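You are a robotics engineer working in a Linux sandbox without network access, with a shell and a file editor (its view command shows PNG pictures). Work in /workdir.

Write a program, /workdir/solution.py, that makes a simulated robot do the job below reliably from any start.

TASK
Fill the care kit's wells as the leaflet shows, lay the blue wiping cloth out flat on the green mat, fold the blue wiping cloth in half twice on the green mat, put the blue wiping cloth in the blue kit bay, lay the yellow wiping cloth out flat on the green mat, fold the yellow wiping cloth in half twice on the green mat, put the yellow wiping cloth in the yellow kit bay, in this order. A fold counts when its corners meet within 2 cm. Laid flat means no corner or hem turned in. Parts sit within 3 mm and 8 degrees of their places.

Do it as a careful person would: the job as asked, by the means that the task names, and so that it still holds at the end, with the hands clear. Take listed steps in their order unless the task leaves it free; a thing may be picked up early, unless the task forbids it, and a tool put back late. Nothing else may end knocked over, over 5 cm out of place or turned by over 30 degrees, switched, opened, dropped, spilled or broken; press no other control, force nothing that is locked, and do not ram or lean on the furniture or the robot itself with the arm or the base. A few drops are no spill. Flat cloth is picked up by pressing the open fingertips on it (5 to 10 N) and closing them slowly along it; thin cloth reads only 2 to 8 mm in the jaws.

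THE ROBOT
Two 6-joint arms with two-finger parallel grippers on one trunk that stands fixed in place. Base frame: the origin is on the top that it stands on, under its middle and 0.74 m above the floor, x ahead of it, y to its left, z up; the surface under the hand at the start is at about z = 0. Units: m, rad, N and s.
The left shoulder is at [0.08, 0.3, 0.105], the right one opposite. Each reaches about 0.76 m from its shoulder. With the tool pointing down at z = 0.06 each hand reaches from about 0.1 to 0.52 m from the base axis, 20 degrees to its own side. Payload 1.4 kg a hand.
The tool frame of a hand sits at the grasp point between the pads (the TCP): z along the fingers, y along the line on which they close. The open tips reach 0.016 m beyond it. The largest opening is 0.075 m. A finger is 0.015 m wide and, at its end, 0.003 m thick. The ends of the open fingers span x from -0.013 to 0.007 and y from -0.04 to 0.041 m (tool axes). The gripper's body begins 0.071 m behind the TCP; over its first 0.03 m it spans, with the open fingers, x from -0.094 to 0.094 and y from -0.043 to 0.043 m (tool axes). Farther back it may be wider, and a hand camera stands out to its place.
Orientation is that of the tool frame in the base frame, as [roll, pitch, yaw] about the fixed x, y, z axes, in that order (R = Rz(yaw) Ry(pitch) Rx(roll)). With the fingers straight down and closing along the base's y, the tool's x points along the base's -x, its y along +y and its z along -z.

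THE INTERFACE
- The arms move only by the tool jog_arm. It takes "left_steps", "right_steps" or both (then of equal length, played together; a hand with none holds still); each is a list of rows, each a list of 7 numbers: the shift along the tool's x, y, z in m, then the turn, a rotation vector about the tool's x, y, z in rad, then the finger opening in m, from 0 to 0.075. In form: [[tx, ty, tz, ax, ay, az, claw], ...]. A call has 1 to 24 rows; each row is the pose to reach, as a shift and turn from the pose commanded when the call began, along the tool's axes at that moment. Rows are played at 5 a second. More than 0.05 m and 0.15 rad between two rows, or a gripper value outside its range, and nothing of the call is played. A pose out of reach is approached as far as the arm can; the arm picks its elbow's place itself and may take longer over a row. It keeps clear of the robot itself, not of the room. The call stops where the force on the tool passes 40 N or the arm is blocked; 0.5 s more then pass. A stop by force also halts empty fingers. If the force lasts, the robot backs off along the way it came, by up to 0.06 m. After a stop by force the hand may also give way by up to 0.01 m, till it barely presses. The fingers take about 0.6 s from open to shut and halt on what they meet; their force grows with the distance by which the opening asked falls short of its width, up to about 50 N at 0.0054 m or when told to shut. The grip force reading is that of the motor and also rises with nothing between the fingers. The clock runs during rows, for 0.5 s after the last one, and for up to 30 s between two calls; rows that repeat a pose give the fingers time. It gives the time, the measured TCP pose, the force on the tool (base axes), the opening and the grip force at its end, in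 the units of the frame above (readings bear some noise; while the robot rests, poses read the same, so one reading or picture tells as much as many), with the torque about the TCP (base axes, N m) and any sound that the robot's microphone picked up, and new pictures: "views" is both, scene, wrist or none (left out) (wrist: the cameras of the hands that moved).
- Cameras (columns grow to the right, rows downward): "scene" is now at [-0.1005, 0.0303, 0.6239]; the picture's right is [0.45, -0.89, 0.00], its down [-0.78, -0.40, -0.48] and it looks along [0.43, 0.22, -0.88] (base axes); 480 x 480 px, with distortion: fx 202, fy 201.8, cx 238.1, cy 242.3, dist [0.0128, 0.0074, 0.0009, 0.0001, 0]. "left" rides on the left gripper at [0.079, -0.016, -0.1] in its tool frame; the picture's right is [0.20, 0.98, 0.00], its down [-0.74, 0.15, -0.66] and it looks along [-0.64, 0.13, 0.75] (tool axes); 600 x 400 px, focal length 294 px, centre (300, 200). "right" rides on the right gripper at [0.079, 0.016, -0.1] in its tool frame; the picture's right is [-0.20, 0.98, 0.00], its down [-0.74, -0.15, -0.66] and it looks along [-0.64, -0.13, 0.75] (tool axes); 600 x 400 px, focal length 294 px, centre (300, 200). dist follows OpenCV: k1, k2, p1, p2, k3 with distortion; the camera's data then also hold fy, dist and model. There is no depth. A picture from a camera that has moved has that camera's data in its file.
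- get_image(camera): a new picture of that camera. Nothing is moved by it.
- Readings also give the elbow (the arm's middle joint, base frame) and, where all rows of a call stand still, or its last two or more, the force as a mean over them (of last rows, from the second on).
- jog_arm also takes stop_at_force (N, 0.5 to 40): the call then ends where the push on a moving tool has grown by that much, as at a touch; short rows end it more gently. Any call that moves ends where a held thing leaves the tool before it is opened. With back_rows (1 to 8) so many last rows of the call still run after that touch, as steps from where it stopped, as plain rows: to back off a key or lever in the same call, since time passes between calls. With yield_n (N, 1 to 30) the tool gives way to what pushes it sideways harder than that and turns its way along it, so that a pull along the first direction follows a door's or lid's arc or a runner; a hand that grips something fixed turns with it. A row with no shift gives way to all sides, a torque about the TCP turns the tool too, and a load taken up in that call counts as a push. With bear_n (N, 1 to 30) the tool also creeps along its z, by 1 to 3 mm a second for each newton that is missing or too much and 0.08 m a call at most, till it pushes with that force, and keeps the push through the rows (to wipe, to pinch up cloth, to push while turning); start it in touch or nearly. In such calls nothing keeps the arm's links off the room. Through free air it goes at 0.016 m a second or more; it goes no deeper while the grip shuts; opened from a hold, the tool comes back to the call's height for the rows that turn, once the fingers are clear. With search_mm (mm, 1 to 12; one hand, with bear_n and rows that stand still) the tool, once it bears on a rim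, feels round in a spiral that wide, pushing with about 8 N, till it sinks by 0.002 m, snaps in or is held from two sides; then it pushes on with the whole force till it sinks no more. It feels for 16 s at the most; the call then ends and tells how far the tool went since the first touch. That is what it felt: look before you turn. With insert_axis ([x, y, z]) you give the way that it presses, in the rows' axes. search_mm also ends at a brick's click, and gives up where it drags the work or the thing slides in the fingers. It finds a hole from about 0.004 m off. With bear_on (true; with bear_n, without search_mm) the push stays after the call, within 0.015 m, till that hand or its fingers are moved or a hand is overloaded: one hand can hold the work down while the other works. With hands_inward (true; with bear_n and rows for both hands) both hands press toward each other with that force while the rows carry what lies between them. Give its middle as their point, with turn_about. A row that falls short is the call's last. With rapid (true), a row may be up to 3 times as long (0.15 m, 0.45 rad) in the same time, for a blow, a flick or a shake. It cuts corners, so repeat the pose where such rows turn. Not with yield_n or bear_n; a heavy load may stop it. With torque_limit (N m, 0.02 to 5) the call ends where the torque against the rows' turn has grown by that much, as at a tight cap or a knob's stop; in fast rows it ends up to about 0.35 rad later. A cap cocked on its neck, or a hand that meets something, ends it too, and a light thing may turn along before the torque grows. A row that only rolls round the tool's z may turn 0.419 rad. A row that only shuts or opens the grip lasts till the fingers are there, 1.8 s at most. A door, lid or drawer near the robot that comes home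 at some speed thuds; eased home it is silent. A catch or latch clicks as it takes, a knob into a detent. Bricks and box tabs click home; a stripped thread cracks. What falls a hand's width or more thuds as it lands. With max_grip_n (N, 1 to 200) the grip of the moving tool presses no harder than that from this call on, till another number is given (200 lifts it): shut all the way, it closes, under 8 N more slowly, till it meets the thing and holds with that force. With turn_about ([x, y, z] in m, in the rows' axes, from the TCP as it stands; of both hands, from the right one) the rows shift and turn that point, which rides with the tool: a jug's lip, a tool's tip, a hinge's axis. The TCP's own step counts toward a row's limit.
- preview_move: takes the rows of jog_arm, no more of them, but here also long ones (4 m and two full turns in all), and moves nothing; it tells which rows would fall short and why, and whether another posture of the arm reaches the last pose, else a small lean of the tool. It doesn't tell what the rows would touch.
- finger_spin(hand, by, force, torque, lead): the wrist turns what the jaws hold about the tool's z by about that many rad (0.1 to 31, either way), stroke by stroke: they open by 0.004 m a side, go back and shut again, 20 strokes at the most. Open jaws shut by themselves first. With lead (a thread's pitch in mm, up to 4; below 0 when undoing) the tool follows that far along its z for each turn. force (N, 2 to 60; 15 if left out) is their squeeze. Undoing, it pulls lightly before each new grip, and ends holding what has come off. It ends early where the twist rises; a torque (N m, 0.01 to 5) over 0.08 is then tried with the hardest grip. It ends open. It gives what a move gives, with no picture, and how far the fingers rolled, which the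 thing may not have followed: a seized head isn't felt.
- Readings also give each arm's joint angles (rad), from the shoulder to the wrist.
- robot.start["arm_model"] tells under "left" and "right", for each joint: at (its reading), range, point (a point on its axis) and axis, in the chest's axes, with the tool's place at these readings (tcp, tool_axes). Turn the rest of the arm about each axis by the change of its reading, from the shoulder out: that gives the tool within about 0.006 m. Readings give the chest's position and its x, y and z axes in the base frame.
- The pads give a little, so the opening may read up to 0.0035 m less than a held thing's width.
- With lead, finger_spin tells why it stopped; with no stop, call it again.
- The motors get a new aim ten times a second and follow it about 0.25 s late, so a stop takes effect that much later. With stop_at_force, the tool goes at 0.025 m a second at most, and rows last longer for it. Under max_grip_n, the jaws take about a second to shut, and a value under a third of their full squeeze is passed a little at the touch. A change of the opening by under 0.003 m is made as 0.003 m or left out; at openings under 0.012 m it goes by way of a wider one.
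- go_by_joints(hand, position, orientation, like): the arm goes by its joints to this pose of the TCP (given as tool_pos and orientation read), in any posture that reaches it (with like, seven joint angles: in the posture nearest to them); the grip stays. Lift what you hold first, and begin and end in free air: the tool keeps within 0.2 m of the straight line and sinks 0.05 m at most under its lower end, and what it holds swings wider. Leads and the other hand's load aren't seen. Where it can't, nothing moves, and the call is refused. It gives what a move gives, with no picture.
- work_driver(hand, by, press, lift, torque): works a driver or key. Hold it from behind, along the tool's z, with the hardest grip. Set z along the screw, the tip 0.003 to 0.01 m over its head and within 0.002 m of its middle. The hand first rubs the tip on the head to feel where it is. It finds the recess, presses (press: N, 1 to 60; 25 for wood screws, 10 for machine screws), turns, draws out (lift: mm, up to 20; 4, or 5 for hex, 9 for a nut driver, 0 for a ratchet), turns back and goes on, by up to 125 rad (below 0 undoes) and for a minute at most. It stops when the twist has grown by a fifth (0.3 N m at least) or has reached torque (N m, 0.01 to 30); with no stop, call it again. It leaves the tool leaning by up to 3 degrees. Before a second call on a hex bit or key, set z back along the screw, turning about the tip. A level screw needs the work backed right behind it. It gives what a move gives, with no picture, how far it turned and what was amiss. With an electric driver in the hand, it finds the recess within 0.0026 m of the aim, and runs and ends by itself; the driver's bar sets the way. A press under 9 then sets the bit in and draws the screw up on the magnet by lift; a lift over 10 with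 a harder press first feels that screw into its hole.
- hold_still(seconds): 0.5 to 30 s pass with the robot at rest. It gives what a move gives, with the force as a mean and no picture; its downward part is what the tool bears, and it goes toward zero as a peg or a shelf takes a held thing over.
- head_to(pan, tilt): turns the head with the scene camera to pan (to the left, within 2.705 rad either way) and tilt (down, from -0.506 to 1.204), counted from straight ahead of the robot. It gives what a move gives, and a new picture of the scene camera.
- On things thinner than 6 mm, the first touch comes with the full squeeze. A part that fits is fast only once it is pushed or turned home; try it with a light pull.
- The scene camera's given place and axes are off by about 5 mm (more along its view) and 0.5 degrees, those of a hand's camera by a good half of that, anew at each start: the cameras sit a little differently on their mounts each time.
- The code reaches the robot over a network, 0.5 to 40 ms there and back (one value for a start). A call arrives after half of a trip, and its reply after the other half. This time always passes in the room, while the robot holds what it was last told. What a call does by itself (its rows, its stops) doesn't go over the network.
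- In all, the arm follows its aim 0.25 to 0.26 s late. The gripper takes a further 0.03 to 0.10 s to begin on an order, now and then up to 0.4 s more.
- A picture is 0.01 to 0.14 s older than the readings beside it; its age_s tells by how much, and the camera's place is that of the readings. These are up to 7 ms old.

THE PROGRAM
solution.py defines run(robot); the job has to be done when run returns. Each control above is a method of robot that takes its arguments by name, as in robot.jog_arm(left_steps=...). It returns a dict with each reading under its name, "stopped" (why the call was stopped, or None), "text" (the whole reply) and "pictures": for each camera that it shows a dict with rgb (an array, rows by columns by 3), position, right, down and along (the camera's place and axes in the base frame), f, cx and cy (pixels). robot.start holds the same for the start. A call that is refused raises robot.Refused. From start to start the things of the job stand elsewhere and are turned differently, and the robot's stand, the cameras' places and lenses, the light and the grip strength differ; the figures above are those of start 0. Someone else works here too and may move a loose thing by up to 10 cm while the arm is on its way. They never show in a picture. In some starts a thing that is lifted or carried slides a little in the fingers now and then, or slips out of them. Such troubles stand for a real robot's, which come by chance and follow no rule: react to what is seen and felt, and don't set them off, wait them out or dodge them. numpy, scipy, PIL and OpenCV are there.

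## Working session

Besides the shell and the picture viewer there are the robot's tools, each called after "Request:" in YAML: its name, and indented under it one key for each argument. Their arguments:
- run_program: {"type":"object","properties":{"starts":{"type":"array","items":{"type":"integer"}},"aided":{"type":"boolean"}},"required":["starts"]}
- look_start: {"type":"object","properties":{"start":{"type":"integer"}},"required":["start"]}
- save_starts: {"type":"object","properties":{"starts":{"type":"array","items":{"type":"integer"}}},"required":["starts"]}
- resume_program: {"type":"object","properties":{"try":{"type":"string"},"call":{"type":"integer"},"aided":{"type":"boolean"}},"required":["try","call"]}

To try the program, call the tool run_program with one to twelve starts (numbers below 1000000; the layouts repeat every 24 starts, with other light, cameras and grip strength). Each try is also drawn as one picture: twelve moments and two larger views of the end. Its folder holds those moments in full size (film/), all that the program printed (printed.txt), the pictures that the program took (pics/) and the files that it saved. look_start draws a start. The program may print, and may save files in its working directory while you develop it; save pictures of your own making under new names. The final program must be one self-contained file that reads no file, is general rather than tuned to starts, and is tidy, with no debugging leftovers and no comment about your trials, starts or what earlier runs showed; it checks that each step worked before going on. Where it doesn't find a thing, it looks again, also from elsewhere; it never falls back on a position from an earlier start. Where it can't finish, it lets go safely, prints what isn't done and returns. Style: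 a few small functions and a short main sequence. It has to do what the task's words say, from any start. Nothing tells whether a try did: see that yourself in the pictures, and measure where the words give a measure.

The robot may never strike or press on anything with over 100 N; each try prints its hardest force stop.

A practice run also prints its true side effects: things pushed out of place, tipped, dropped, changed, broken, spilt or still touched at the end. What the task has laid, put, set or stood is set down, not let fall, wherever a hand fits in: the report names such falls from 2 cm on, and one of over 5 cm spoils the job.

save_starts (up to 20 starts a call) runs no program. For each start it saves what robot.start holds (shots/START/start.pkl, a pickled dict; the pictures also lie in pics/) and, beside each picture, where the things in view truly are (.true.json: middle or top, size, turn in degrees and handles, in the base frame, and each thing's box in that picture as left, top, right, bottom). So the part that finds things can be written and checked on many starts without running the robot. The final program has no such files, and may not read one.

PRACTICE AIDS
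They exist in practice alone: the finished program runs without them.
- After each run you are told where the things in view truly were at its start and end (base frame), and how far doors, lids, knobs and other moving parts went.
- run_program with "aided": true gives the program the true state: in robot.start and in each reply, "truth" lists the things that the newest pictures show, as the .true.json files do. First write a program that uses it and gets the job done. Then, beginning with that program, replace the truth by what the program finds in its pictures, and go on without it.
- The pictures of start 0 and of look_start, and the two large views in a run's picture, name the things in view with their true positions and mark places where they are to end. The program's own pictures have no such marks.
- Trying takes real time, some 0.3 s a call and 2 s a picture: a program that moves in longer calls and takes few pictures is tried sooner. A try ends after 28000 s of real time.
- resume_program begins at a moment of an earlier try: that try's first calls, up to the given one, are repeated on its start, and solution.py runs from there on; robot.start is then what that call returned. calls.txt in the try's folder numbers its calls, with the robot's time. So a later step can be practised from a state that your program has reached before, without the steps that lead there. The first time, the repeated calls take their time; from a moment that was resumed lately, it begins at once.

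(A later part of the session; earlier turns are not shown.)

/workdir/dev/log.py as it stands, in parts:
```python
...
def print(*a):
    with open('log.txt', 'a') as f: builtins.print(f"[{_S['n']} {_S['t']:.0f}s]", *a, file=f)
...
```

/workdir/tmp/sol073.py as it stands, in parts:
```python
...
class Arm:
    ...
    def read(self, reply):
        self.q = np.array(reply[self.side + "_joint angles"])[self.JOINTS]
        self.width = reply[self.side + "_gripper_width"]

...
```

Request:
run_program:
  starts: [112,113,114,115,116,117,118,119,120,121,122,123]

```text
start 112: the program ran to its end; ended at 1072 s after 707 calls; force stops 0; side effects: none; picture: runs/073_start112/film.png
truly, at the start (base frame, m): cleaner bottle middle [0.233, 0.323, 0.057], turned 92.0 degrees; defoamer bottle middle [0.231, 0.234, 0.045], turned 75.0 degrees; test strip tube middle [0.318, 0.317, 0.039], turned 90.0 degrees; grease pot middle [0.376, 0.305, 0.024], turned 97.0 degrees; drain stopper middle [0.382, 0.13, 0.022], turned 101.0 degrees; fuse case middle [0.375, 0.211, 0.025], turned 81.0 degrees; hand brush middle [0.266, 0.152, 0.024], turned 66.0 degrees; wiping cloth middle [0.378, -0.049, 0.019], its own corners [[0.423, -0.158, 0.024], [0.366, -0.081, 0.001], [0.276, 0.072, 0.003], [0.41, -0.138, 0.039]], 25% lying open; green mat top [0.335, 0.25, 0.002], turned 90.0 degrees; blue kit bay top [0.412, 0.555, 0.004], turned 90.0 degrees; wiping cloth middle [0.166, -0.065, 0.016], its own corners [[0.281, -0.098, 0.003], [0.185, -0.076, 0.001], [0.16, 0.085, 0.011], [0.046, -0.073, 0.003]], 30% lying open; yellow kit bay top [0.218, 0.555, 0.004], turned 90.0 degrees; care kit tray middle [0.315, 0.597, 0.012], turned 90.0 degrees
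truly, at the end (base frame, m): cleaner bottle middle [0.152, 0.696, 0.059], turned 136.0 degrees; defoamer bottle middle [0.211, 0.696, 0.047], turned 94.0 degrees; test strip tube middle [0.262, 0.697, 0.041], turned 120.0 degrees; grease pot middle [0.321, 0.696, 0.026], turned 108.0 degrees; drain stopper middle [0.385, 0.697, 0.024], turned -179.0 degrees; fuse case middle [0.439, 0.697, 0.027], turned 89.0 degrees; hand brush middle [0.486, 0.698, 0.026], turned 90.0 degrees; wiping cloth middle [0.42, 0.557, 0.008], its own corners [[0.494, 0.492, 0.005], [0.492, 0.491, 0.012], [0.491, 0.486, 0.011], [0.495, 0.492, 0.011]], 26% lying open; green mat top [0.335, 0.25, 0.002], turned 90.0 degrees; blue kit bay top [0.412, 0.555, 0.004], turned 90.0 degrees; wiping cloth middle [0.222, 0.56, 0.008], its own corners [[0.299, 0.497, 0.01], [0.296, 0.498, 0.005], [0.302, 0.5, 0.017], [0.298, 0.497, 0.016]], 26% lying open; yellow kit bay top [0.218, 0.555, 0.004], turned 90.0 degrees; care kit tray middle [0.315, 0.597, 0.012], turned 90.0 degrees; leaflet middle [-0.039, 0.677, 0.133], turned 77.0 degrees
Seeking the grease pot again: it is no longer where it was seen.

start 113: the program ran to its end; ended at 1797 s after 1159 calls; force stops 0; side effects: none; picture: runs/073_start113/film.png
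truly, at the start (base frame, m): cleaner bottle middle [0.245, 0.32, 0.057], turned 98.0 degrees; defoamer bottle middle [0.213, 0.178, 0.045], turned 66.0 degrees; test strip tube middle [0.268, 0.379, 0.039], turned 56.0 degrees; grease pot middle [0.383, 0.327, 0.024], turned 115.0 degrees; drain stopper middle [0.367, 0.22, 0.022], turned 86.0 degrees; fuse case middle [0.286, 0.237, 0.025], turned 112.0 degrees; hand brush middle [0.284, 0.142, 0.024], turned 111.0 degrees; wiping cloth middle [0.378, -0.049, 0.019], its own corners [[0.423, -0.158, 0.024], [0.366, -0.081, 0.001], [0.276, 0.072, 0.003], [0.41, -0.138, 0.039]], 25% lying open; green mat top [0.335, 0.25, 0.002], turned 90.0 degrees; blue kit bay top [0.412, 0.555, 0.004], turned 90.0 degrees; wiping cloth middle [0.166, -0.065, 0.016], its own corners [[0.281, -0.098, 0.003], [0.185, -0.076, 0.001], [0.16, 0.085, 0.011], [0.046, -0.073, 0.003]], 30% lying open; yellow kit bay top [0.218, 0.555, 0.004], turned 90.0 degrees; care kit tray middle [0.315, 0.597, 0.012], turned 90.0 degrees
truly, at the end (base frame, m): cleaner bottle middle [0.153, 0.696, 0.059], turned 154.0 degrees; defoamer bottle middle [0.211, 0.697, 0.047], turned 110.0 degrees; test strip tube middle [0.262, 0.697, 0.041], turned 66.0 degrees; grease pot middle [0.321, 0.696, 0.026], turned 156.0 degrees; drain stopper middle [0.386, 0.696, 0.024], turned 176.0 degrees; fuse case middle [0.439, 0.697, 0.027], turned 91.0 degrees; hand brush middle [0.487, 0.697, 0.026], turned 90.0 degrees; wiping cloth middle [0.399, 0.545, 0.009], its own corners [[0.454, 0.464, 0.008], [0.454, 0.463, 0.009], [0.451, 0.466, 0.018], [0.456, 0.461, 0.005]], 26% lying open; green mat top [0.335, 0.25, 0.002], turned 90.0 degrees; blue kit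 bay top [0.412, 0.555, 0.004], turned 90.0 degrees; wiping cloth middle [0.221, 0.554, 0.01], its own corners [[0.291, 0.481, 0.007], [0.284, 0.477, 0.007], [0.286, 0.491, 0.012], [0.29, 0.477, 0.005]], 26% lying open; yellow kit bay top [0.218, 0.555, 0.004], turned 90.0 degrees; care kit tray middle [0.315, 0.597, 0.012], turned 90.0 degrees; leaflet middle [-0.038, 0.631, 0.133], turned 88.0 degrees
Laying the cloth out again: its corners would not meet.
Laying the cloth out again: its corners would not meet.

start 114: the program ran to its end; ended at 1275 s after 899 calls; force stops 0; side effects: none; picture: runs/073_start114/film.png
truly, at the start (base frame, m): cleaner bottle middle [0.23, 0.322, 0.057], turned 116.0 degrees; defoamer bottle middle [0.232, 0.109, 0.045], turned 93.0 degrees; test strip tube middle [0.315, 0.313, 0.039], turned 76.0 degrees; grease pot middle [0.411, 0.335, 0.024], turned 122.0 degrees; drain stopper middle [0.423, 0.214, 0.022], turned 72.0 degrees; fuse case middle [0.307, 0.232, 0.025], turned 113.0 degrees; hand brush middle [0.383, 0.102, 0.024], turned 86.0 degrees; wiping cloth middle [0.378, -0.049, 0.019], its own corners [[0.423, -0.158, 0.024], [0.366, -0.081, 0.001], [0.276, 0.072, 0.003], [0.41, -0.138, 0.039]], 25% lying open; blue kit bay top [0.412, 0.555, 0.004], turned 90.0 degrees; wiping cloth middle [0.166, -0.065, 0.016], its own corners [[0.281, -0.098, 0.003], [0.185, -0.076, 0.001], [0.16, 0.085, 0.011], [0.046, -0.073, 0.003]], 30% lying open; yellow kit bay top [0.218, 0.555, 0.004], turned 90.0 degrees; care kit tray middle [0.315, 0.597, 0.012], turned 90.0 degrees
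truly, at the end (base frame, m): cleaner bottle middle [0.152, 0.696, 0.059], turned 166.0 degrees; defoamer bottle middle [0.211, 0.697, 0.047], turned 176.0 degrees; test strip tube middle [0.262, 0.697, 0.041], turned 107.0 degrees; grease pot middle [0.321, 0.696, 0.026], turned 152.0 degrees; drain stopper middle [0.385, 0.696, 0.024], turned 112.0 degrees; fuse case middle [0.439, 0.697, 0.027], turned 90.0 degrees; hand brush middle [0.487, 0.697, 0.026], turned 91.0 degrees; wiping cloth middle [0.421, 0.56, 0.009], its own corners [[0.497, 0.494, 0.005], [0.49, 0.49, 0.012], [0.488, 0.485, 0.012], [0.494, 0.496, 0.012]], 26% lying open; green mat top [0.335, 0.25, 0.002], turned 90.0 degrees; blue kit bay top [0.412, 0.555, 0.004], turned 90.0 degrees; wiping cloth middle [0.211, 0.539, 0.008], its own corners [[0.267, 0.461, 0.017], [0.271, 0.461, 0.005], [0.268, 0.464, 0.022], [0.264, 0.461, 0.023]], 26% lying open; yellow kit bay top [0.218, 0.555, 0.004], turned 90.0 degrees; care kit tray middle [0.315, 0.597, 0.012], turned 90.0 degrees; leaflet middle [-0.05, 0.669, 0.133], turned 97.0 degrees

start 115: the program ran to its end; ended at 2829 s after 1880 calls; force stops 0; side effects: none; picture: runs/073_start115/film.png
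truly, at the start (base frame, m): cleaner bottle middle [0.224, 0.366, 0.057], turned 65.0 degrees; defoamer bottle middle [0.245, 0.183, 0.045], turned 101.0 degrees; test strip tube middle [0.358, 0.343, 0.039], turned 82.0 degrees; grease pot middle [0.342, 0.403, 0.024], turned 77.0 degrees; drain stopper middle [0.353, 0.28, 0.022], turned 89.0 degrees; fuse case middle [0.237, 0.276, 0.025], turned 64.0 degrees; hand brush middle [0.406, 0.171, 0.024], turned 96.0 degrees; wiping cloth middle [0.378, -0.049, 0.019], its own corners [[0.423, -0.158, 0.024], [0.366, -0.081, 0.001], [0.276, 0.072, 0.003], [0.41, -0.138, 0.039]], 25% lying open; green mat top [0.335, 0.25, 0.002], turned 90.0 degrees; blue kit bay top [0.412, 0.555, 0.004], turned 90.0 degrees; wiping cloth middle [0.166, -0.065, 0.016], its own corners [[0.281, -0.098, 0.003], [0.185, -0.076, 0.001], [0.16, 0.085, 0.011], [0.046, -0.073, 0.003]], 30% lying open; yellow kit bay top [0.218, 0.555, 0.004], turned 90.0 degrees; care kit tray middle [0.315, 0.597, 0.012], turned 90.0 degrees
truly, at the end (base frame, m): cleaner bottle middle [0.151, 0.696, 0.059], turned 94.0 degrees; defoamer bottle middle [0.211, 0.697, 0.047], turned 160.0 degrees; test strip tube middle [0.261, 0.697, 0.041], turned 122.0 degrees; grease pot middle [0.321, 0.697, 0.026], turned 88.0 degrees; drain stopper middle [0.386, 0.696, 0.024], turned 119.0 degrees; fuse case middle [0.44, 0.696, 0.027], turned 90.0 degrees; hand brush middle [0.487, 0.697, 0.026], turned 90.0 degrees; wiping cloth middle [0.416, 0.556, 0.009], its own corners [[0.484, 0.487, 0.019], [0.485, 0.487, 0.005], [0.485, 0.49, 0.01], [0.487, 0.487, 0.018]], 25% lying open; green mat top [0.335, 0.25, 0.002], turned 90.0 degrees; blue kit bay top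 [0.412, 0.555, 0.004], turned 90.0 degrees; wiping cloth middle [0.216, 0.55, 0.011], its own corners [[0.285, 0.48, 0.006], [0.279, 0.478, 0.008], [0.276, 0.472, 0.008], [0.276, 0.479, 0.007]], 25% lying open; yellow kit bay top [0.218, 0.555, 0.004], turned 90.0 degrees; care kit tray middle [0.315, 0.597, 0.012], turned 90.0 degrees; leaflet middle [-0.043, 0.678, 0.133], turned 76.0 degrees
Seeking the grease pot again: it is no longer where it was seen.
Laying the cloth out again: its corners would not meet.

start 116: the program ran to its end; ended at 1231 s after 796 calls; force stops 0; side effects: none; picture: runs/073_start116/film.png
truly, at the start (base frame, m): defoamer bottle middle [0.202, 0.109, 0.045], turned 77.0 degrees; test strip tube middle [0.305, 0.363, 0.039], turned 96.0 degrees; grease pot middle [0.407, 0.392, 0.024], turned 101.0 degrees; drain stopper middle [0.236, 0.172, 0.022], turned 124.0 degrees; fuse case middle [0.383, 0.305, 0.025], turned 94.0 degrees; hand brush middle [0.364, 0.139, 0.024], turned 106.0 degrees; wiping cloth middle [0.378, -0.049, 0.019], its own corners [[0.423, -0.158, 0.024], [0.366, -0.081, 0.001], [0.276, 0.072, 0.003], [0.41, -0.138, 0.039]], 25% lying open; green mat top [0.335, 0.25, 0.002], turned 90.0 degrees; blue kit bay top [0.412, 0.555, 0.004], turned 90.0 degrees; wiping cloth middle [0.166, -0.065, 0.016], its own corners [[0.281, -0.098, 0.003], [0.185, -0.076, 0.001], [0.16, 0.085, 0.011], [0.046, -0.073, 0.003]], 30% lying open; yellow kit bay top [0.218, 0.555, 0.004], turned 90.0 degrees; care kit tray middle [0.315, 0.597, 0.012], turned 90.0 degrees
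truly, at the end (base frame, m): cleaner bottle middle [0.151, 0.696, 0.059], turned 93.0 degrees; defoamer bottle middle [0.211, 0.696, 0.047], turned 158.0 degrees; test strip tube middle [0.261, 0.697, 0.041], turned 106.0 degrees; grease pot middle [0.321, 0.696, 0.026], turned 121.0 degrees; drain stopper middle [0.386, 0.696, 0.024], turned 154.0 degrees; fuse case middle [0.439, 0.697, 0.027], turned 89.0 degrees; hand brush middle [0.487, 0.697, 0.026], turned 90.0 degrees; wiping cloth middle [0.409, 0.55, 0.01], its own corners [[0.471, 0.474, 0.011], [0.462, 0.471, 0.01], [0.462, 0.475, 0.013], [0.474, 0.468, 0.005]], 27% lying open; green mat top [0.335, 0.25, 0.002], turned 90.0 degrees; blue kit bay top [0.412, 0.555, 0.004], turned 90.0 degrees; wiping cloth middle [0.204, 0.543, 0.008], its own corners [[0.262, 0.466, 0.007], [0.265, 0.468, 0.007], [0.269, 0.471, 0.013], [0.261, 0.461, 0.005]], 26% lying open; yellow kit bay top [0.218, 0.555, 0.004], turned 90.0 degrees; care kit tray middle [0.315, 0.597, 0.012], turned 90.0 degrees; leaflet middle [-0.013, 0.679, 0.133], turned 95.0 degrees

start 117: the program ran to its end; ended at 1679 s after 1117 calls; force stops 0; side effects: none; picture: runs/073_start117/film.png
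truly, at the start (base frame, m): defoamer bottle middle [0.233, 0.221, 0.045], turned 62.0 degrees; test strip tube middle [0.278, 0.359, 0.039], turned 87.0 degrees; grease pot middle [0.347, 0.392, 0.024], turned 82.0 degrees; drain stopper middle [0.387, 0.222, 0.022], turned 56.0 degrees; fuse case middle [0.213, 0.302, 0.025], turned 57.0 degrees; hand brush middle [0.326, 0.138, 0.024], turned 79.0 degrees; wiping cloth middle [0.378, -0.049, 0.019], its own corners [[0.423, -0.158, 0.024], [0.366, -0.081, 0.001], [0.276, 0.072, 0.003], [0.41, -0.138, 0.039]], 25% lying open; green mat top [0.335, 0.25, 0.002], turned 90.0 degrees; wiping cloth middle [0.166, -0.065, 0.016], its own corners [[0.281, -0.098, 0.003], [0.185, -0.076, 0.001], [0.16, 0.085, 0.011], [0.046, -0.073, 0.003]], 30% lying open; yellow kit bay top [0.218, 0.555, 0.004], turned 90.0 degrees; care kit tray middle [0.315, 0.597, 0.012], turned 90.0 degrees
truly, at the end (base frame, m): cleaner bottle middle [0.152, 0.696, 0.059], turned 96.0 degrees; defoamer bottle middle [0.211, 0.696, 0.047], turned 84.0 degrees; test strip tube middle [0.262, 0.697, 0.041], turned 98.0 degrees; grease pot middle [0.321, 0.696, 0.026], turned 102.0 degrees; drain stopper middle [0.386, 0.696, 0.024], turned 95.0 degrees; fuse case middle [0.44, 0.696, 0.027], turned 90.0 degrees; hand brush middle [0.487, 0.697, 0.026], turned 90.0 degrees; wiping cloth middle [0.419, 0.561, 0.009], its own corners [[0.498, 0.5, 0.018], [0.496, 0.5, 0.005], [0.496, 0.499, 0.007], [0.497, 0.499, 0.008]], 25% lying open; green mat top [0.335, 0.25, 0.002], turned 90.0 degrees; blue kit bay top [0.412, 0.555, 0.004], turned 90.0 degrees; wiping cloth middle [0.219, 0.559, 0.009], its own corners [[0.285, 0.486, 0.005], [0.283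, 0.485, 0.007], [0.288, 0.487, 0.011], [0.285, 0.496, 0.024]], 25% lying open; yellow kit bay top [0.218, 0.555, 0.004], turned 90.0 degrees; care kit tray middle [0.315, 0.597, 0.012], turned 90.0 degrees; leaflet middle [-0.044, 0.687, 0.133], turned 104.0 degrees
Laying the cloth out again: its corners would not meet.

start 118: the program ran to its end; ended at 2810 s after 1859 calls; force stops 0; side effects: none; picture: runs/073_start118/film.png
truly, at the start (base frame, m): cleaner bottle middle [0.245, 0.32, 0.057], turned 81.0 degrees; defoamer bottle middle [0.235, 0.207, 0.045], turned 78.0 degrees; test strip tube middle [0.281, 0.386, 0.039], turned 62.0 degrees; grease pot middle [0.359, 0.318, 0.024], turned 75.0 degrees; drain stopper middle [0.418, 0.175, 0.022], turned 92.0 degrees; fuse case middle [0.352, 0.217, 0.025], turned 100.0 degrees; hand brush middle [0.352, 0.119, 0.024], turned 103.0 degrees; wiping cloth middle [0.378, -0.049, 0.019], its own corners [[0.423, -0.158, 0.024], [0.366, -0.081, 0.001], [0.276, 0.072, 0.003], [0.41, -0.138, 0.039]], 25% lying open; green mat top [0.335, 0.25, 0.002], turned 90.0 degrees; blue kit bay top [0.412, 0.555, 0.004], turned 90.0 degrees; wiping cloth middle [0.166, -0.065, 0.016], its own corners [[0.281, -0.098, 0.003], [0.185, -0.076, 0.001], [0.16, 0.085, 0.011], [0.046, -0.073, 0.003]], 30% lying open; yellow kit bay top [0.218, 0.555, 0.004], turned 90.0 degrees; care kit tray middle [0.315, 0.597, 0.012], turned 90.0 degrees
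truly, at the end (base frame, m): cleaner bottle middle [0.153, 0.696, 0.059], turned 141.0 degrees; defoamer bottle middle [0.211, 0.696, 0.047], turned 117.0 degrees; test strip tube middle [0.261, 0.696, 0.041], turned 72.0 degrees; grease pot middle [0.321, 0.696, 0.026], turned 111.0 degrees; drain stopper middle [0.386, 0.696, 0.024], turned 132.0 degrees; fuse case middle [0.439, 0.697, 0.027], turned 91.0 degrees; hand brush middle [0.486, 0.697, 0.026], turned 90.0 degrees; wiping cloth middle [0.397, 0.553, 0.013], its own corners [[0.442, 0.485, 0.013], [0.422, 0.493, 0.009], [0.418, 0.473, 0.009], [0.434, 0.461, 0.018]], 26% lying open; green mat top [0.335, 0.25, 0.002], turned 90.0 degrees; blue kit bay top [0.412, 0.555, 0.004], turned 90.0 degrees; wiping cloth middle [0.22, 0.56, 0.01], its own corners [[0.295, 0.501, 0.007], [0.296, 0.492, 0.012], [0.296, 0.495, 0.016], [0.296, 0.498, 0.005]], 25% lying open; yellow kit bay top [0.218, 0.555, 0.004], turned 90.0 degrees; care kit tray middle [0.315, 0.597, 0.012], turned 90.0 degrees; leaflet middle [-0.043, 0.611, 0.133], turned 104.0 degrees
Seeking the grease pot again: it is no longer where it was seen.
Laying the cloth out again: its corners would not meet.
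Laying the cloth out again: its corners would not meet.
Laying the cloth out again: the fold has not come out square.
Laying the cloth out again: the left hand holds no cloth.

start 119: the program ran to its end; ended at 3027 s after 2042 calls; force stops 0; side effects: none; picture: runs/073_start119/film.png
truly, at the start (base frame, m): cleaner bottle middle [0.218, 0.35, 0.057], turned 102.0 degrees; defoamer bottle middle [0.204, 0.232, 0.045], turned 103.0 degrees; test strip tube middle [0.403, 0.33, 0.039], turned 65.0 degrees; grease pot middle [0.344, 0.398, 0.024], turned 83.0 degrees; drain stopper middle [0.401, 0.251, 0.022], turned 93.0 degrees; fuse case middle [0.263, 0.247, 0.025], turned 113.0 degrees; hand brush middle [0.237, 0.162, 0.024], turned 80.0 degrees; wiping cloth middle [0.378, -0.049, 0.019], its own corners [[0.423, -0.158, 0.024], [0.366, -0.081, 0.001], [0.276, 0.072, 0.003], [0.41, -0.138, 0.039]], 25% lying open; green mat top [0.335, 0.25, 0.002], turned 90.0 degrees; blue kit bay top [0.412, 0.555, 0.004], turned 90.0 degrees; wiping cloth middle [0.166, -0.065, 0.016], its own corners [[0.281, -0.098, 0.003], [0.185, -0.076, 0.001], [0.16, 0.085, 0.011], [0.046, -0.073, 0.003]], 30% lying open; yellow kit bay top [0.218, 0.555, 0.004], turned 90.0 degrees; care kit tray middle [0.315, 0.597, 0.012], turned 90.0 degrees
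truly, at the end (base frame, m): cleaner bottle middle [0.152, 0.696, 0.059], turned 132.0 degrees; defoamer bottle middle [0.211, 0.697, 0.047], turned -160.0 degrees; test strip tube middle [0.262, 0.696, 0.041], turned 85.0 degrees; grease pot middle [0.321, 0.696, 0.026], turned 93.0 degrees; drain stopper middle [0.386, 0.697, 0.024], turned 132.0 degrees; fuse case middle [0.439, 0.697, 0.027], turned 92.0 degrees; hand brush middle [0.486, 0.696, 0.026], turned 90.0 degrees; wiping cloth middle [0.4, 0.538, 0.009], its own corners [[0.445, 0.461, 0.029], [0.444, 0.461, 0.033], [0.449, 0.463, 0.032], [0.448, 0.459, 0.028]], 25% lying open; green mat top [0.335, 0.25, 0.002], turned 90.0 degrees; blue kit bay top [0.412, 0.555, 0.004], turned 90.0 degrees; wiping cloth middle [0.217, 0.557, 0.01], its own corners [[0.287, 0.488, 0.013], [0.281, 0.497, 0.02], [0.287, 0.485, 0.007], [0.285, 0.486, 0.012]], 24% lying open; yellow kit bay top [0.218, 0.555, 0.004], turned 90.0 degrees; care kit tray middle [0.315, 0.597, 0.012], turned 90.0 degrees; leaflet middle [-0.071, 0.598, 0.133], turned 102.0 degrees
Seeking the hand brush again: it is no longer where it was seen.
Laying the cloth out again: the right hand holds no cloth.
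Laying the cloth out again: the left hand holds no cloth.
Laying the cloth out again: its corners would not meet.
Laying the cloth out again: the robot cut a move short.
Laying the cloth out again: the second fold has a pleat in it.

start 120: the program ran to its end; ended at 1172 s after 742 calls; force stops 0; side effects: none; picture: runs/073_start120/film.png
truly, at the start (base frame, m): defoamer bottle middle [0.209, 0.186, 0.045], turned 72.0 degrees; test strip tube middle [0.269, 0.308, 0.039], turned 76.0 degrees; grease pot middle [0.392, 0.348, 0.024], turned 108.0 degrees; drain stopper middle [0.344, 0.171, 0.022], turned 88.0 degrees; fuse case middle [0.355, 0.264, 0.025], turned 56.0 degrees; hand brush middle [0.43, 0.107, 0.024], turned 112.0 degrees; wiping cloth middle [0.378, -0.049, 0.019], its own corners [[0.423, -0.158, 0.024], [0.366, -0.081, 0.001], [0.276, 0.072, 0.003], [0.41, -0.138, 0.039]], 25% lying open; green mat top [0.335, 0.25, 0.002], turned 90.0 degrees; blue kit bay top [0.412, 0.555, 0.004], turned 90.0 degrees; wiping cloth middle [0.166, -0.065, 0.016], its own corners [[0.281, -0.098, 0.003], [0.185, -0.076, 0.001], [0.16, 0.085, 0.011], [0.046, -0.073, 0.003]], 30% lying open; yellow kit bay top [0.218, 0.555, 0.004], turned 90.0 degrees; care kit tray middle [0.315, 0.597, 0.012], turned 90.0 degrees
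truly, at the end (base frame, m): cleaner bottle middle [0.152, 0.697, 0.059], turned 119.0 degrees; defoamer bottle middle [0.211, 0.697, 0.047], turned 100.0 degrees; test strip tube middle [0.262, 0.697, 0.041], turned 97.0 degrees; grease pot middle [0.321, 0.696, 0.026], turned 138.0 degrees; drain stopper middle [0.385, 0.697, 0.024], turned 138.0 degrees; fuse case middle [0.439, 0.697, 0.027], turned 90.0 degrees; hand brush middle [0.487, 0.698, 0.026], turned 91.0 degrees; wiping cloth middle [0.437, 0.574, 0.012], its own corners [[0.509, 0.522, 0.036], [0.508, 0.526, 0.031], [0.51, 0.529, 0.034], [0.51, 0.522, 0.038]], 24% lying open; green mat top [0.335, 0.25, 0.002], turned 90.0 degrees; blue kit bay top [0.412, 0.555, 0.004], turned 90.0 degrees; wiping cloth middle [0.212, 0.554, 0.009], its own corners [[0.275, 0.477, 0.011], [0.279, 0.488, 0.018], [0.278, 0.481, 0.009], [0.276, 0.479, 0.01]], 25% lying open; yellow kit bay top [0.218, 0.555, 0.004], turned 90.0 degrees; care kit tray middle [0.315, 0.597, 0.012], turned 90.0 degrees; leaflet middle [-0.051, 0.657, 0.133], turned 79.0 degrees

start 121: the program ran to its end; ended at 2127 s after 1460 calls; force stops 0; side effects: none; picture: runs/073_start121/film.png
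truly, at the start (base frame, m): cleaner bottle middle [0.227, 0.339, 0.057], turned 70.0 degrees; defoamer bottle middle [0.196, 0.184, 0.045], turned 86.0 degrees; test strip tube middle [0.369, 0.28, 0.039], turned 98.0 degrees; grease pot middle [0.315, 0.38, 0.024], turned 90.0 degrees; drain stopper middle [0.379, 0.145, 0.022], turned 88.0 degrees; fuse case middle [0.228, 0.254, 0.025], turned 106.0 degrees; hand brush middle [0.302, 0.147, 0.024], turned 74.0 degrees; wiping cloth middle [0.378, -0.049, 0.019], its own corners [[0.423, -0.158, 0.024], [0.366, -0.081, 0.001], [0.276, 0.072, 0.003], [0.41, -0.138, 0.039]], 25% lying open; green mat top [0.335, 0.25, 0.002], turned 90.0 degrees; blue kit bay top [0.412, 0.555, 0.004], turned 90.0 degrees; wiping cloth middle [0.166, -0.065, 0.016], its own corners [[0.281, -0.098, 0.003], [0.185, -0.076, 0.001], [0.16, 0.085, 0.011], [0.046, -0.073, 0.003]], 30% lying open; yellow kit bay top [0.218, 0.555, 0.004], turned 90.0 degrees; care kit tray middle [0.315, 0.597, 0.012], turned 90.0 degrees
truly, at the end (base frame, m): cleaner bottle middle [0.152, 0.696, 0.059], turned 110.0 degrees; defoamer bottle middle [0.211, 0.697, 0.047], turned 115.0 degrees; test strip tube middle [0.262, 0.697, 0.041], turned 128.0 degrees; grease pot middle [0.32, 0.696, 0.026], turned 111.0 degrees; drain stopper middle [0.386, 0.696, 0.024], turned 177.0 degrees; fuse case middle [0.439, 0.697, 0.027], turned 88.0 degrees; hand brush middle [0.487, 0.697, 0.026], turned 90.0 degrees; wiping cloth middle [0.417, 0.551, 0.008], its own corners [[0.482, 0.479, 0.006], [0.486, 0.476, 0.006], [0.489, 0.489, 0.01], [0.48, 0.475, 0.006]], 25% lying open; green mat top [0.335, 0.25, 0.002], turned 90.0 degrees; blue kit bay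 top [0.412, 0.555, 0.004], turned 90.0 degrees; wiping cloth middle [0.208, 0.541, 0.008], its own corners [[0.261, 0.461, 0.015], [0.267, 0.462, 0.015], [0.272, 0.467, 0.014], [0.267, 0.461, 0.005]], 26% lying open; yellow kit bay top [0.218, 0.555, 0.004], turned 90.0 degrees; care kit tray middle [0.315, 0.597, 0.012], turned 90.0 degrees; leaflet middle [-0.033, 0.708, 0.133], turned 91.0 degrees
Laying the cloth out again: stopped in row 7 (right hand): the held thing left the tool; the commanded pose is now the measured one.
Laying the cloth out again: its corners would not meet.
Laying the cloth out again: the right hand holds no cloth.

start 122: the program ran to its end; ended at 1857 s after 1243 calls; force stops 0; side effects: none; picture: runs/073_start122/film.png
truly, at the start (base frame, m): cleaner bottle middle [0.204, 0.364, 0.057], turned 71.0 degrees; defoamer bottle middle [0.223, 0.172, 0.045], turned 60.0 degrees; test strip tube middle [0.339, 0.27, 0.039], turned 78.0 degrees; grease pot middle [0.37, 0.348, 0.024], turned 75.0 degrees; drain stopper middle [0.359, 0.182, 0.022], turned 93.0 degrees; fuse case middle [0.237, 0.248, 0.025], turned 101.0 degrees; hand brush middle [0.324, 0.1, 0.024], turned 107.0 degrees; wiping cloth middle [0.378, -0.049, 0.019], its own corners [[0.423, -0.158, 0.024], [0.366, -0.081, 0.001], [0.276, 0.072, 0.003], [0.41, -0.138, 0.039]], 25% lying open; green mat top [0.335, 0.25, 0.002], turned 90.0 degrees; blue kit bay top [0.412, 0.555, 0.004], turned 90.0 degrees; wiping cloth middle [0.166, -0.065, 0.016], its own corners [[0.281, -0.098, 0.003], [0.185, -0.076, 0.001], [0.16, 0.085, 0.011], [0.046, -0.073, 0.003]], 30% lying open; yellow kit bay top [0.218, 0.555, 0.004], turned 90.0 degrees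; care kit tray middle [0.315, 0.597, 0.012], turned 90.0 degrees
truly, at the end (base frame, m): cleaner bottle middle [0.152, 0.696, 0.059], turned 101.0 degrees; defoamer bottle middle [0.211, 0.696, 0.047], turned 110.0 degrees; test strip tube middle [0.262, 0.696, 0.041], turned 118.0 degrees; grease pot middle [0.32, 0.696, 0.026], turned 105.0 degrees; drain stopper middle [0.386, 0.696, 0.024], turned 143.0 degrees; fuse case middle [0.439, 0.697, 0.027], turned 89.0 degrees; hand brush middle [0.487, 0.697, 0.026], turned 91.0 degrees; wiping cloth middle [0.404, 0.54, 0.008], its own corners [[0.459, 0.463, 0.024], [0.459, 0.461, 0.017], [0.461, 0.462, 0.018], [0.454, 0.461, 0.023]], 26% lying open; green mat top [0.335, 0.25, 0.002], turned 90.0 degrees; blue kit bay top [0.412, 0.555, 0.004], turned 90.0 degrees; wiping cloth middle [0.225, 0.568, 0.01], its own corners [[0.302, 0.511, 0.005], [0.306, 0.51, 0.01], [0.306, 0.511, 0.008], [0.302, 0.513, 0.007]], 25% lying open; yellow kit bay top [0.218, 0.555, 0.004], turned 90.0 degrees; care kit tray middle [0.315, 0.597, 0.012], turned 90.0 degrees; leaflet middle [-0.049, 0.674, 0.133], turned 88.0 degrees
Laying the cloth out again: the left hand holds no cloth.
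Laying the cloth out again: the left hand holds no cloth.
Laying the cloth out again: its corners would not meet.

start 123: the program ran to its end; ended at 2694 s after 1799 calls; force stops 0; side effects: none; picture: runs/073_start123/film.png
truly, at the start (base frame, m): defoamer bottle middle [0.235, 0.215, 0.045], turned 76.0 degrees; test strip tube middle [0.305, 0.309, 0.039], turned 116.0 degrees; grease pot middle [0.389, 0.377, 0.024], turned 68.0 degrees; drain stopper middle [0.389, 0.28, 0.022], turned 94.0 degrees; fuse case middle [0.299, 0.235, 0.025], turned 88.0 degrees; hand brush middle [0.358, 0.11, 0.024], turned 121.0 degrees; wiping cloth middle [0.378, -0.049, 0.019], its own corners [[0.423, -0.158, 0.024], [0.366, -0.081, 0.001], [0.276, 0.072, 0.003], [0.41, -0.138, 0.039]], 25% lying open; blue kit bay top [0.412, 0.555, 0.004], turned 90.0 degrees; wiping cloth middle [0.166, -0.065, 0.016], its own corners [[0.281, -0.098, 0.003], [0.185, -0.076, 0.001], [0.16, 0.085, 0.011], [0.046, -0.073, 0.003]], 30% lying open; yellow kit bay top [0.218, 0.555, 0.004], turned 90.0 degrees; care kit tray middle [0.315, 0.597, 0.012], turned 90.0 degrees
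truly, at the end (base frame, m): cleaner bottle middle [0.152, 0.696, 0.059], turned 93.0 degrees; defoamer bottle middle [0.21, 0.697, 0.047], turned 106.0 degrees; test strip tube middle [0.262, 0.696, 0.041], turned 146.0 degrees; grease pot middle [0.321, 0.696, 0.026], turned 97.0 degrees; drain stopper middle [0.386, 0.696, 0.024], turned 134.0 degrees; fuse case middle [0.439, 0.697, 0.027], turned 92.0 degrees; hand brush middle [0.487, 0.697, 0.026], turned 90.0 degrees; wiping cloth middle [0.411, 0.556, 0.008], its own corners [[0.48, 0.486, 0.009], [0.477, 0.485, 0.006], [0.486, 0.494, 0.012], [0.484, 0.489, 0.013]], 25% lying open; green mat top [0.335, 0.25, 0.002], turned 90.0 degrees; blue kit bay top [0.412, 0.555, 0.004], turned 90.0 degrees; wiping cloth middle [0.219, 0.556, 0.008], its own corners [[0.291, 0.489, 0.007], [0.294, 0.489, 0.014], [0.293, 0.494, 0.015], [0.291, 0.488, 0.005]], 26% lying open; yellow kit bay top [0.218, 0.555, 0.004], turned 90.0 degrees; care kit tray middle [0.315, 0.597, 0.012], turned 90.0 degrees; leaflet middle [-0.009, 0.682, 0.133], turned 90.0 degrees
Laying the cloth out again: its corners would not meet.
Laying the cloth out again: its corners would not meet.
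Laying the cloth out again: the right hand holds no cloth.
Laying the cloth out again: its corners would not meet.
Laying the cloth out again: the robot cut a move short.
```

```bash
cd /workdir && cmp solution.py tmp/sol073.py && echo same; wc -l solution.py; python3 -c "import ast;ast.parse(open('solution.py').read());print('ok')"; grep -nE "open\(|imwrite|pickle|\.save\(|truth|np\.load|imread" solution.py; cat tmp/b1.py; python3 tmp/b1.py 073 112 124
```

```text
same
1726 solution.py
ok
exec(open('dev/off.py').read())
def pics(run): return sorted(glob.glob(f'runs/{run}/pics/*.png'),key=lambda f:int(os.path.basename(f).split('_')[0]))
def load(f):
    j=json.load(open(f[:-4]+'.json')); j['rgb']=cv2.imread(f)[...,::-1]; return View(j)
def top(v,c,half,px,z=.004):
    g=np.linspace(half,-half,px); P=np.stack(np.broadcast_arrays(c[0]+g[:,None],c[1]+g[None],z),-1)
    return cv2.remap(v.rgb,v.project(P).astype(np.float32),None,cv2.INTER_LINEAR).clip(0,255).astype(np.uint8)[...,::-1].copy()
def sheet(ims,c):
    ims=list(ims)
    while len(ims)%c: ims.append(ims[0]*0)
    cv2.imwrite('tmp/a.png',np.vstack([np.hstack(ims[i:i+c]) for i in range(0,len(ims),c)]))
if __name__=='__main__':
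    ims=[]
    for s in range(int(sys.argv[2]),int(sys.argv[3])):
        f=pics(f'{sys.argv[1]}_start{s}')[-1]; v=load(f); im=top(v,(.315,.59),.22,400)[:,40:360].copy(); cv2.putText(im,str(s),(3,16),0,.6,(0,0,255),2); ims.append(im)
    sheet(ims,4)
```

View /workdir/tmp/a.png

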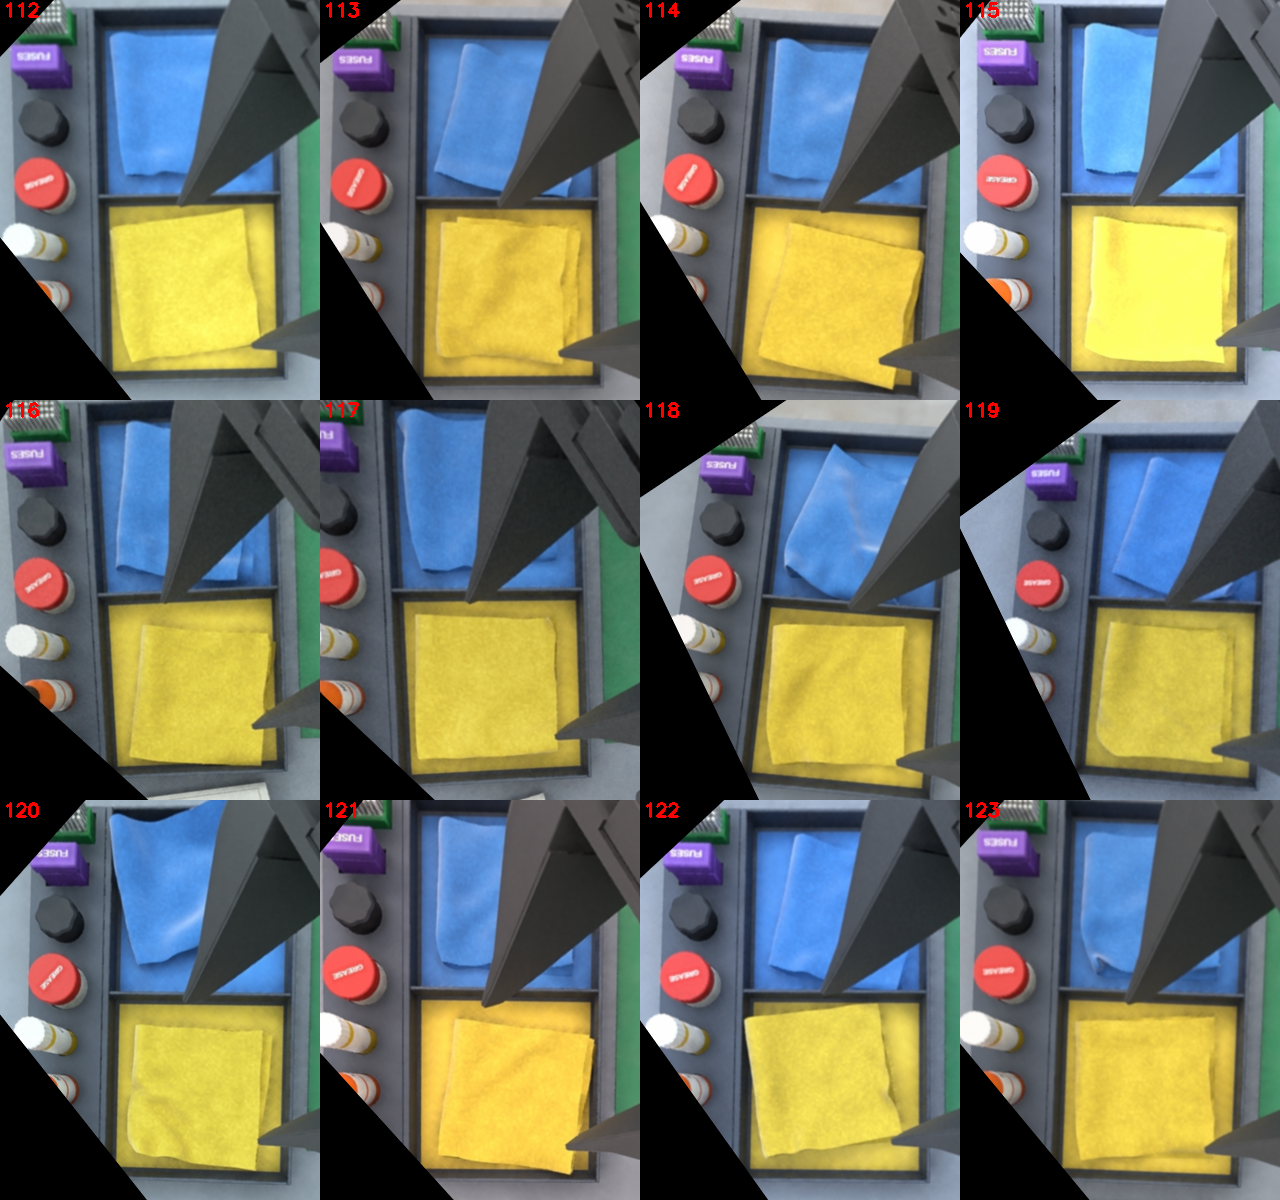

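```bash
cd /workdir; ls runs | tail -15; ls runs/073_start118; ls runs/073_start118/film; cat src/main.py; for s in $(seq 112 123); do echo $s $(stat -c '%y' runs/073_start$s/printed.txt) $(tail -1 runs/073_start$s/calls.txt | cut -c1-60); done; nproc
```

```text
072_start109
072_start110
072_start111
073_start112
073_start113
073_start114
073_start115
073_start116
073_start117
073_start118
073_start119
073_start120
073_start121
073_start122
073_start123
calls.txt
film
film.png
pics
printed.txt
solution.py
00_0s.png
01_68s.png
02_155s.png
03_249s.png
04_475s.png
05_721s.png
06_988s.png
07_1353s.png
08_1852s.png
09_2094s.png
10_2444s.png
11_2810s.png


# ---------------------------------------------------------------- the job

def run(robot):
    rig = Rig(robot)
    steps = [(f"putting the {part.name} in its well", fill_well, part) for part in PARTS]
    steps += [(f"laying out, folding and stowing the {name} cloth", stow_cloth, colour)
              for name, colour in (("blue", BLUE), ("yellow", YELLOW))]
    try:
        find_mat_and_tray(rig)
        while steps:
            _, step, thing = steps[0]
            step(rig, thing)
            del steps[0]
    except Trouble as trouble:
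        print(f"Stopped at {steps[0][0]}: {trouble}.")
        print("Not done:", "; ".join(name for name, _, _ in steps))
        set_down(rig)
    with contextlib.suppress(Trouble):
        rig.swing({arm: rest_pose(arm) for arm in rig.arms})
112 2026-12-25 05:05:36.767292496 +0000 707 1072.4 s jog_arm
113 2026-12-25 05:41:11.311382527 +0000 1159 1796.9 s jog_arm
114 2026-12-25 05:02:33.613560775 +0000 869 1274.8 s jog_arm
115 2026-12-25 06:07:12.915448393 +0000 1880 2829.3 s jog_arm
116 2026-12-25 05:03:06.358579586 +0000 796 1231.3 s jog_arm
117 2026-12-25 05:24:15.419339678 +0000 1117 1679.0 s jog_arm
118 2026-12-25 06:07:02.055447935 +0000 1784 2809.6 s jog_arm
119 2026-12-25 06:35:17.859519461 +0000 2027 3027.4 s jog_arm
120 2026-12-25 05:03:08.655286248 +0000 742 1172.0 s jog_arm
121 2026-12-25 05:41:30.851383351 +0000 1460 2127.2 s jog_arm
122 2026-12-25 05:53:05.879412666 +0000 1243 1857.3 s jog_arm
123 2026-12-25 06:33:03.787513806 +0000 1799 2694.3 s jog_arm
2
```

```bash
cd /workdir; cat tmp/b3.py; echo ------; cat tmp/b4.py; echo -----; grep -n "^def \|^class " src/cloth.py; echo; awk '/^def put_in_bay|^def drag_to_bay|^def bay_|^def stow_cloth|^def .*bay/,0' src/cloth.py | head -220; for s in 118 119 120; do echo == $s; cat runs/073_start$s/printed.txt | tail -20; done
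```

```text
exec(open('tmp/b2.py').read())
run=sys.argv[1]; out=[]
for k,n,f in kinds(run):
    v=reg(f); out.append((k,n,f,v.pose))
pickle.dump(out,open(f'tmp/k_{run}.pkl','wb')); print(run,''.join(o[0] for o in out))
------
exec(open('tmp/b2.py').read())
K=pickle.load(open(f'tmp/k_{sys.argv[1]}.pkl','rb')); a,b=map(int,sys.argv[2:4]); ims=[]
for k,n,f,p in K:
    if k=='O' and a<=n<=b:
        v=load(f); v.pose=p; im=top(v,(.335,.23),.23,150); cv2.putText(im,str(n),(2,12),0,.45,(0,0,255),1); ims.append(im)
sheet(ims,11)
-----
10:def rest_pose(arm):
15:def overlook(rig, centre):
35:def cloth_outline(rig, labels, colour):
48:def area_of(outline):
52:def middle_of(outline):
56:def likely_places(rig, colour, guess):
67:def sight_cloth(rig, colour, guess=None):
85:def corners_of(outline):
98:def rectangle_of(outline):
115:def flaws_of(outline, box):
124:def hem_depths(view, colour, point, along, inward):
157:def pinches_at(rig, arm, point, inward, depth=CORNER_DEPTH, step=0.0):
181:def best_pinch(rig, arm, point, inward, facing=(0, 0, 0), **shape):
189:def arms_apart(rig, ways):
201:def glide(rig, ways, **options):
206:def come_down(rig, poses, widths):
214:def ease_off(rig, arms, height):
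225:def holds_cloth(arm, least=0.0003):
229:def check_held(arms):
235:def scrape(rig, paths, widths, force):
247:def scrape_one_finger(rig, way, widths, steps, force):
263:def nip(rig, pinches):
277:def pinch(rig, pinches):
291:def release(rig, arms):
299:def smooth(rig, point, inward, start=0.04):
307:def drag(rig, point, shift):
319:def slide_out(rig, point, inward, behind):
326:def yaw_of(arm, pose):
332:def yaws_abreast(rig, left, right):
338:def abreast(rig, poses, span, places):
349:def room_for_both(rig, poses):
360:def choose_pair(rig, outline, luck):
384:def lay_by_two(rig, pinches):
404:def trail(rig, arm):
412:def lay_by_one(rig, outline, luck):
423:def set_down(rig):
435:def sides_of(box):
439:def box_of(rig, outline):
445:def well_placed(rig, box):
452:def smooth_out(rig, colour, outline, tolerance):
470:def part_corners(rig, colour, outline):
482:def lay_out(rig, colour, outline, luck, one_handed):
491:def sight_folded(rig, colour, expected):
500:def hems_at(box, index):
505:def sight_corner(rig, colour, box, index):
514:def outer_tips(view, colour, corner, ways):
522:def even_up(rig, colour, box, index, lower, offset=0):
540:def close_corners(rig, colour, box, lowest, tolerance):
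559:def check_near_corners(rig, colour, box):
570:def arch(first, last, profile, yaw, turn=0.0, cant=CANT):
577:def corner_tip(outline, corner, inward):
582:def raise_flap(rig, point, inward):
590:def fold_across(rig, outline, box):
613:def fold_along(rig, box, left, right):
632:def fold_twice(rig, colour, outline, tolerance):
651:def check_in_bay(rig, colour):
661:def put_in_bay(rig, colour, box):
678:def stow_cloth(rig, colour):

def check_in_bay(rig, colour):
    """Checks that none of the cloth shows on the bay's rim or beyond it."""
    bay = rig.tray @ level(BAY_X[colour], 0)
    rise(rig, rig.left)
    view = rig.look_from(rig.left, apply(bay, (0, -0.03, 0.32)), bay[:3, 3])
    rim = box_outline(*(BAY_HALF + 0.004) * np.array([-1, 1, -1, 1]), 30)[0] + TRAY_TOP * UP
    if (view.label_at(view.project(apply(bay, rim))) == colour).mean() > 0.2:
        raise Trouble("it lies across the rim of its bay")


def put_in_bay(rig, colour, box):
    """Draws the folded cloth over the tray's rim by the corner where its folds meet, steering it like a trailer."""
    arm, inward = rig.left, unit(box[2] - box[0])
    find_tray_again(rig)
    pinch(rig, {arm: best_pinch(rig, arm, box[0] - 0.003 * inward, inward, (1, 0, 0), depth=0.031, step=0.002)})
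    ends = np.array([tip_of(arm.aim), apply(rig.tray, (BAY_X[colour] - 0.059, 0.059, TRAY_FLOOR + 0.012))])
    course = np.interp(arm.width, (0.002, 0.004), (2.32, 2.2))  # A thin hold turns the cloth less.
    ways = np.array([-inward, rig.tray[:3, :3] @ ahead(course)])
    axle, shares = CubicHermiteSpline((0, 1), ends - DRAWBAR * ways, 0.45 * ways), np.linspace(0.04, 1, 25)
    ways, lifts = unit(axle(shares, 1)), np.interp(shares, (0, 0.3, 0.85, 1), (0, 0.04, 0.035, 0))
    glide(rig, {arm: hand_pose(axle(shares) + DRAWBAR * ways + np.outer(lifts, UP), heading(ways) - np.pi / 2)},
          speed=0.08, rest=2)
    check_held([arm])
    release(rig, [arm])
    check_in_bay(rig, colour)


def stow_cloth(rig, colour):
    """Lays the cloth out until it is flat, folds it and puts it in its bay; begins again where a step goes wrong."""
    luck, guess = np.random.default_rng(colour), None
    for rounds in range(1, 45):
        slack = min(0.00015 * rounds, 0.003)  # Handling leaves creases, so less can be asked as it goes on.
        try:
            outline, guess = sight_cloth(rig, colour, guess), rig.mat[:3, 3]
            outline, flat = smooth_out(rig, colour, outline, 0.009 + 2 * slack)
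            if flat:
                return put_in_bay(rig, colour, fold_twice(rig, colour, outline, 0.0165 + slack))
            lay_out(rig, colour, outline, luck, rounds % 7 == 0 and area_of(outline) < 0.55 * SIDE ** 2)
        except Trouble as trouble:
            print(f"Laying the cloth out again: {trouble}.")
            set_down(rig)
    raise Trouble("it would not lie flat and stay folded")
== 118
Seeking the grease pot again: it is no longer where it was seen.
Laying the cloth out again: its corners would not meet.
Laying the cloth out again: its corners would not meet.
Laying the cloth out again: the fold has not come out square.
Laying the cloth out again: the left hand holds no cloth.
== 119
Seeking the hand brush again: it is no longer where it was seen.
Laying the cloth out again: the right hand holds no cloth.
Laying the cloth out again: the left hand holds no cloth.
Laying the cloth out again: its corners would not meet.
Laying the cloth out again: the robot cut a move short.
Laying the cloth out again: the second fold has a pleat in it.
== 120
```

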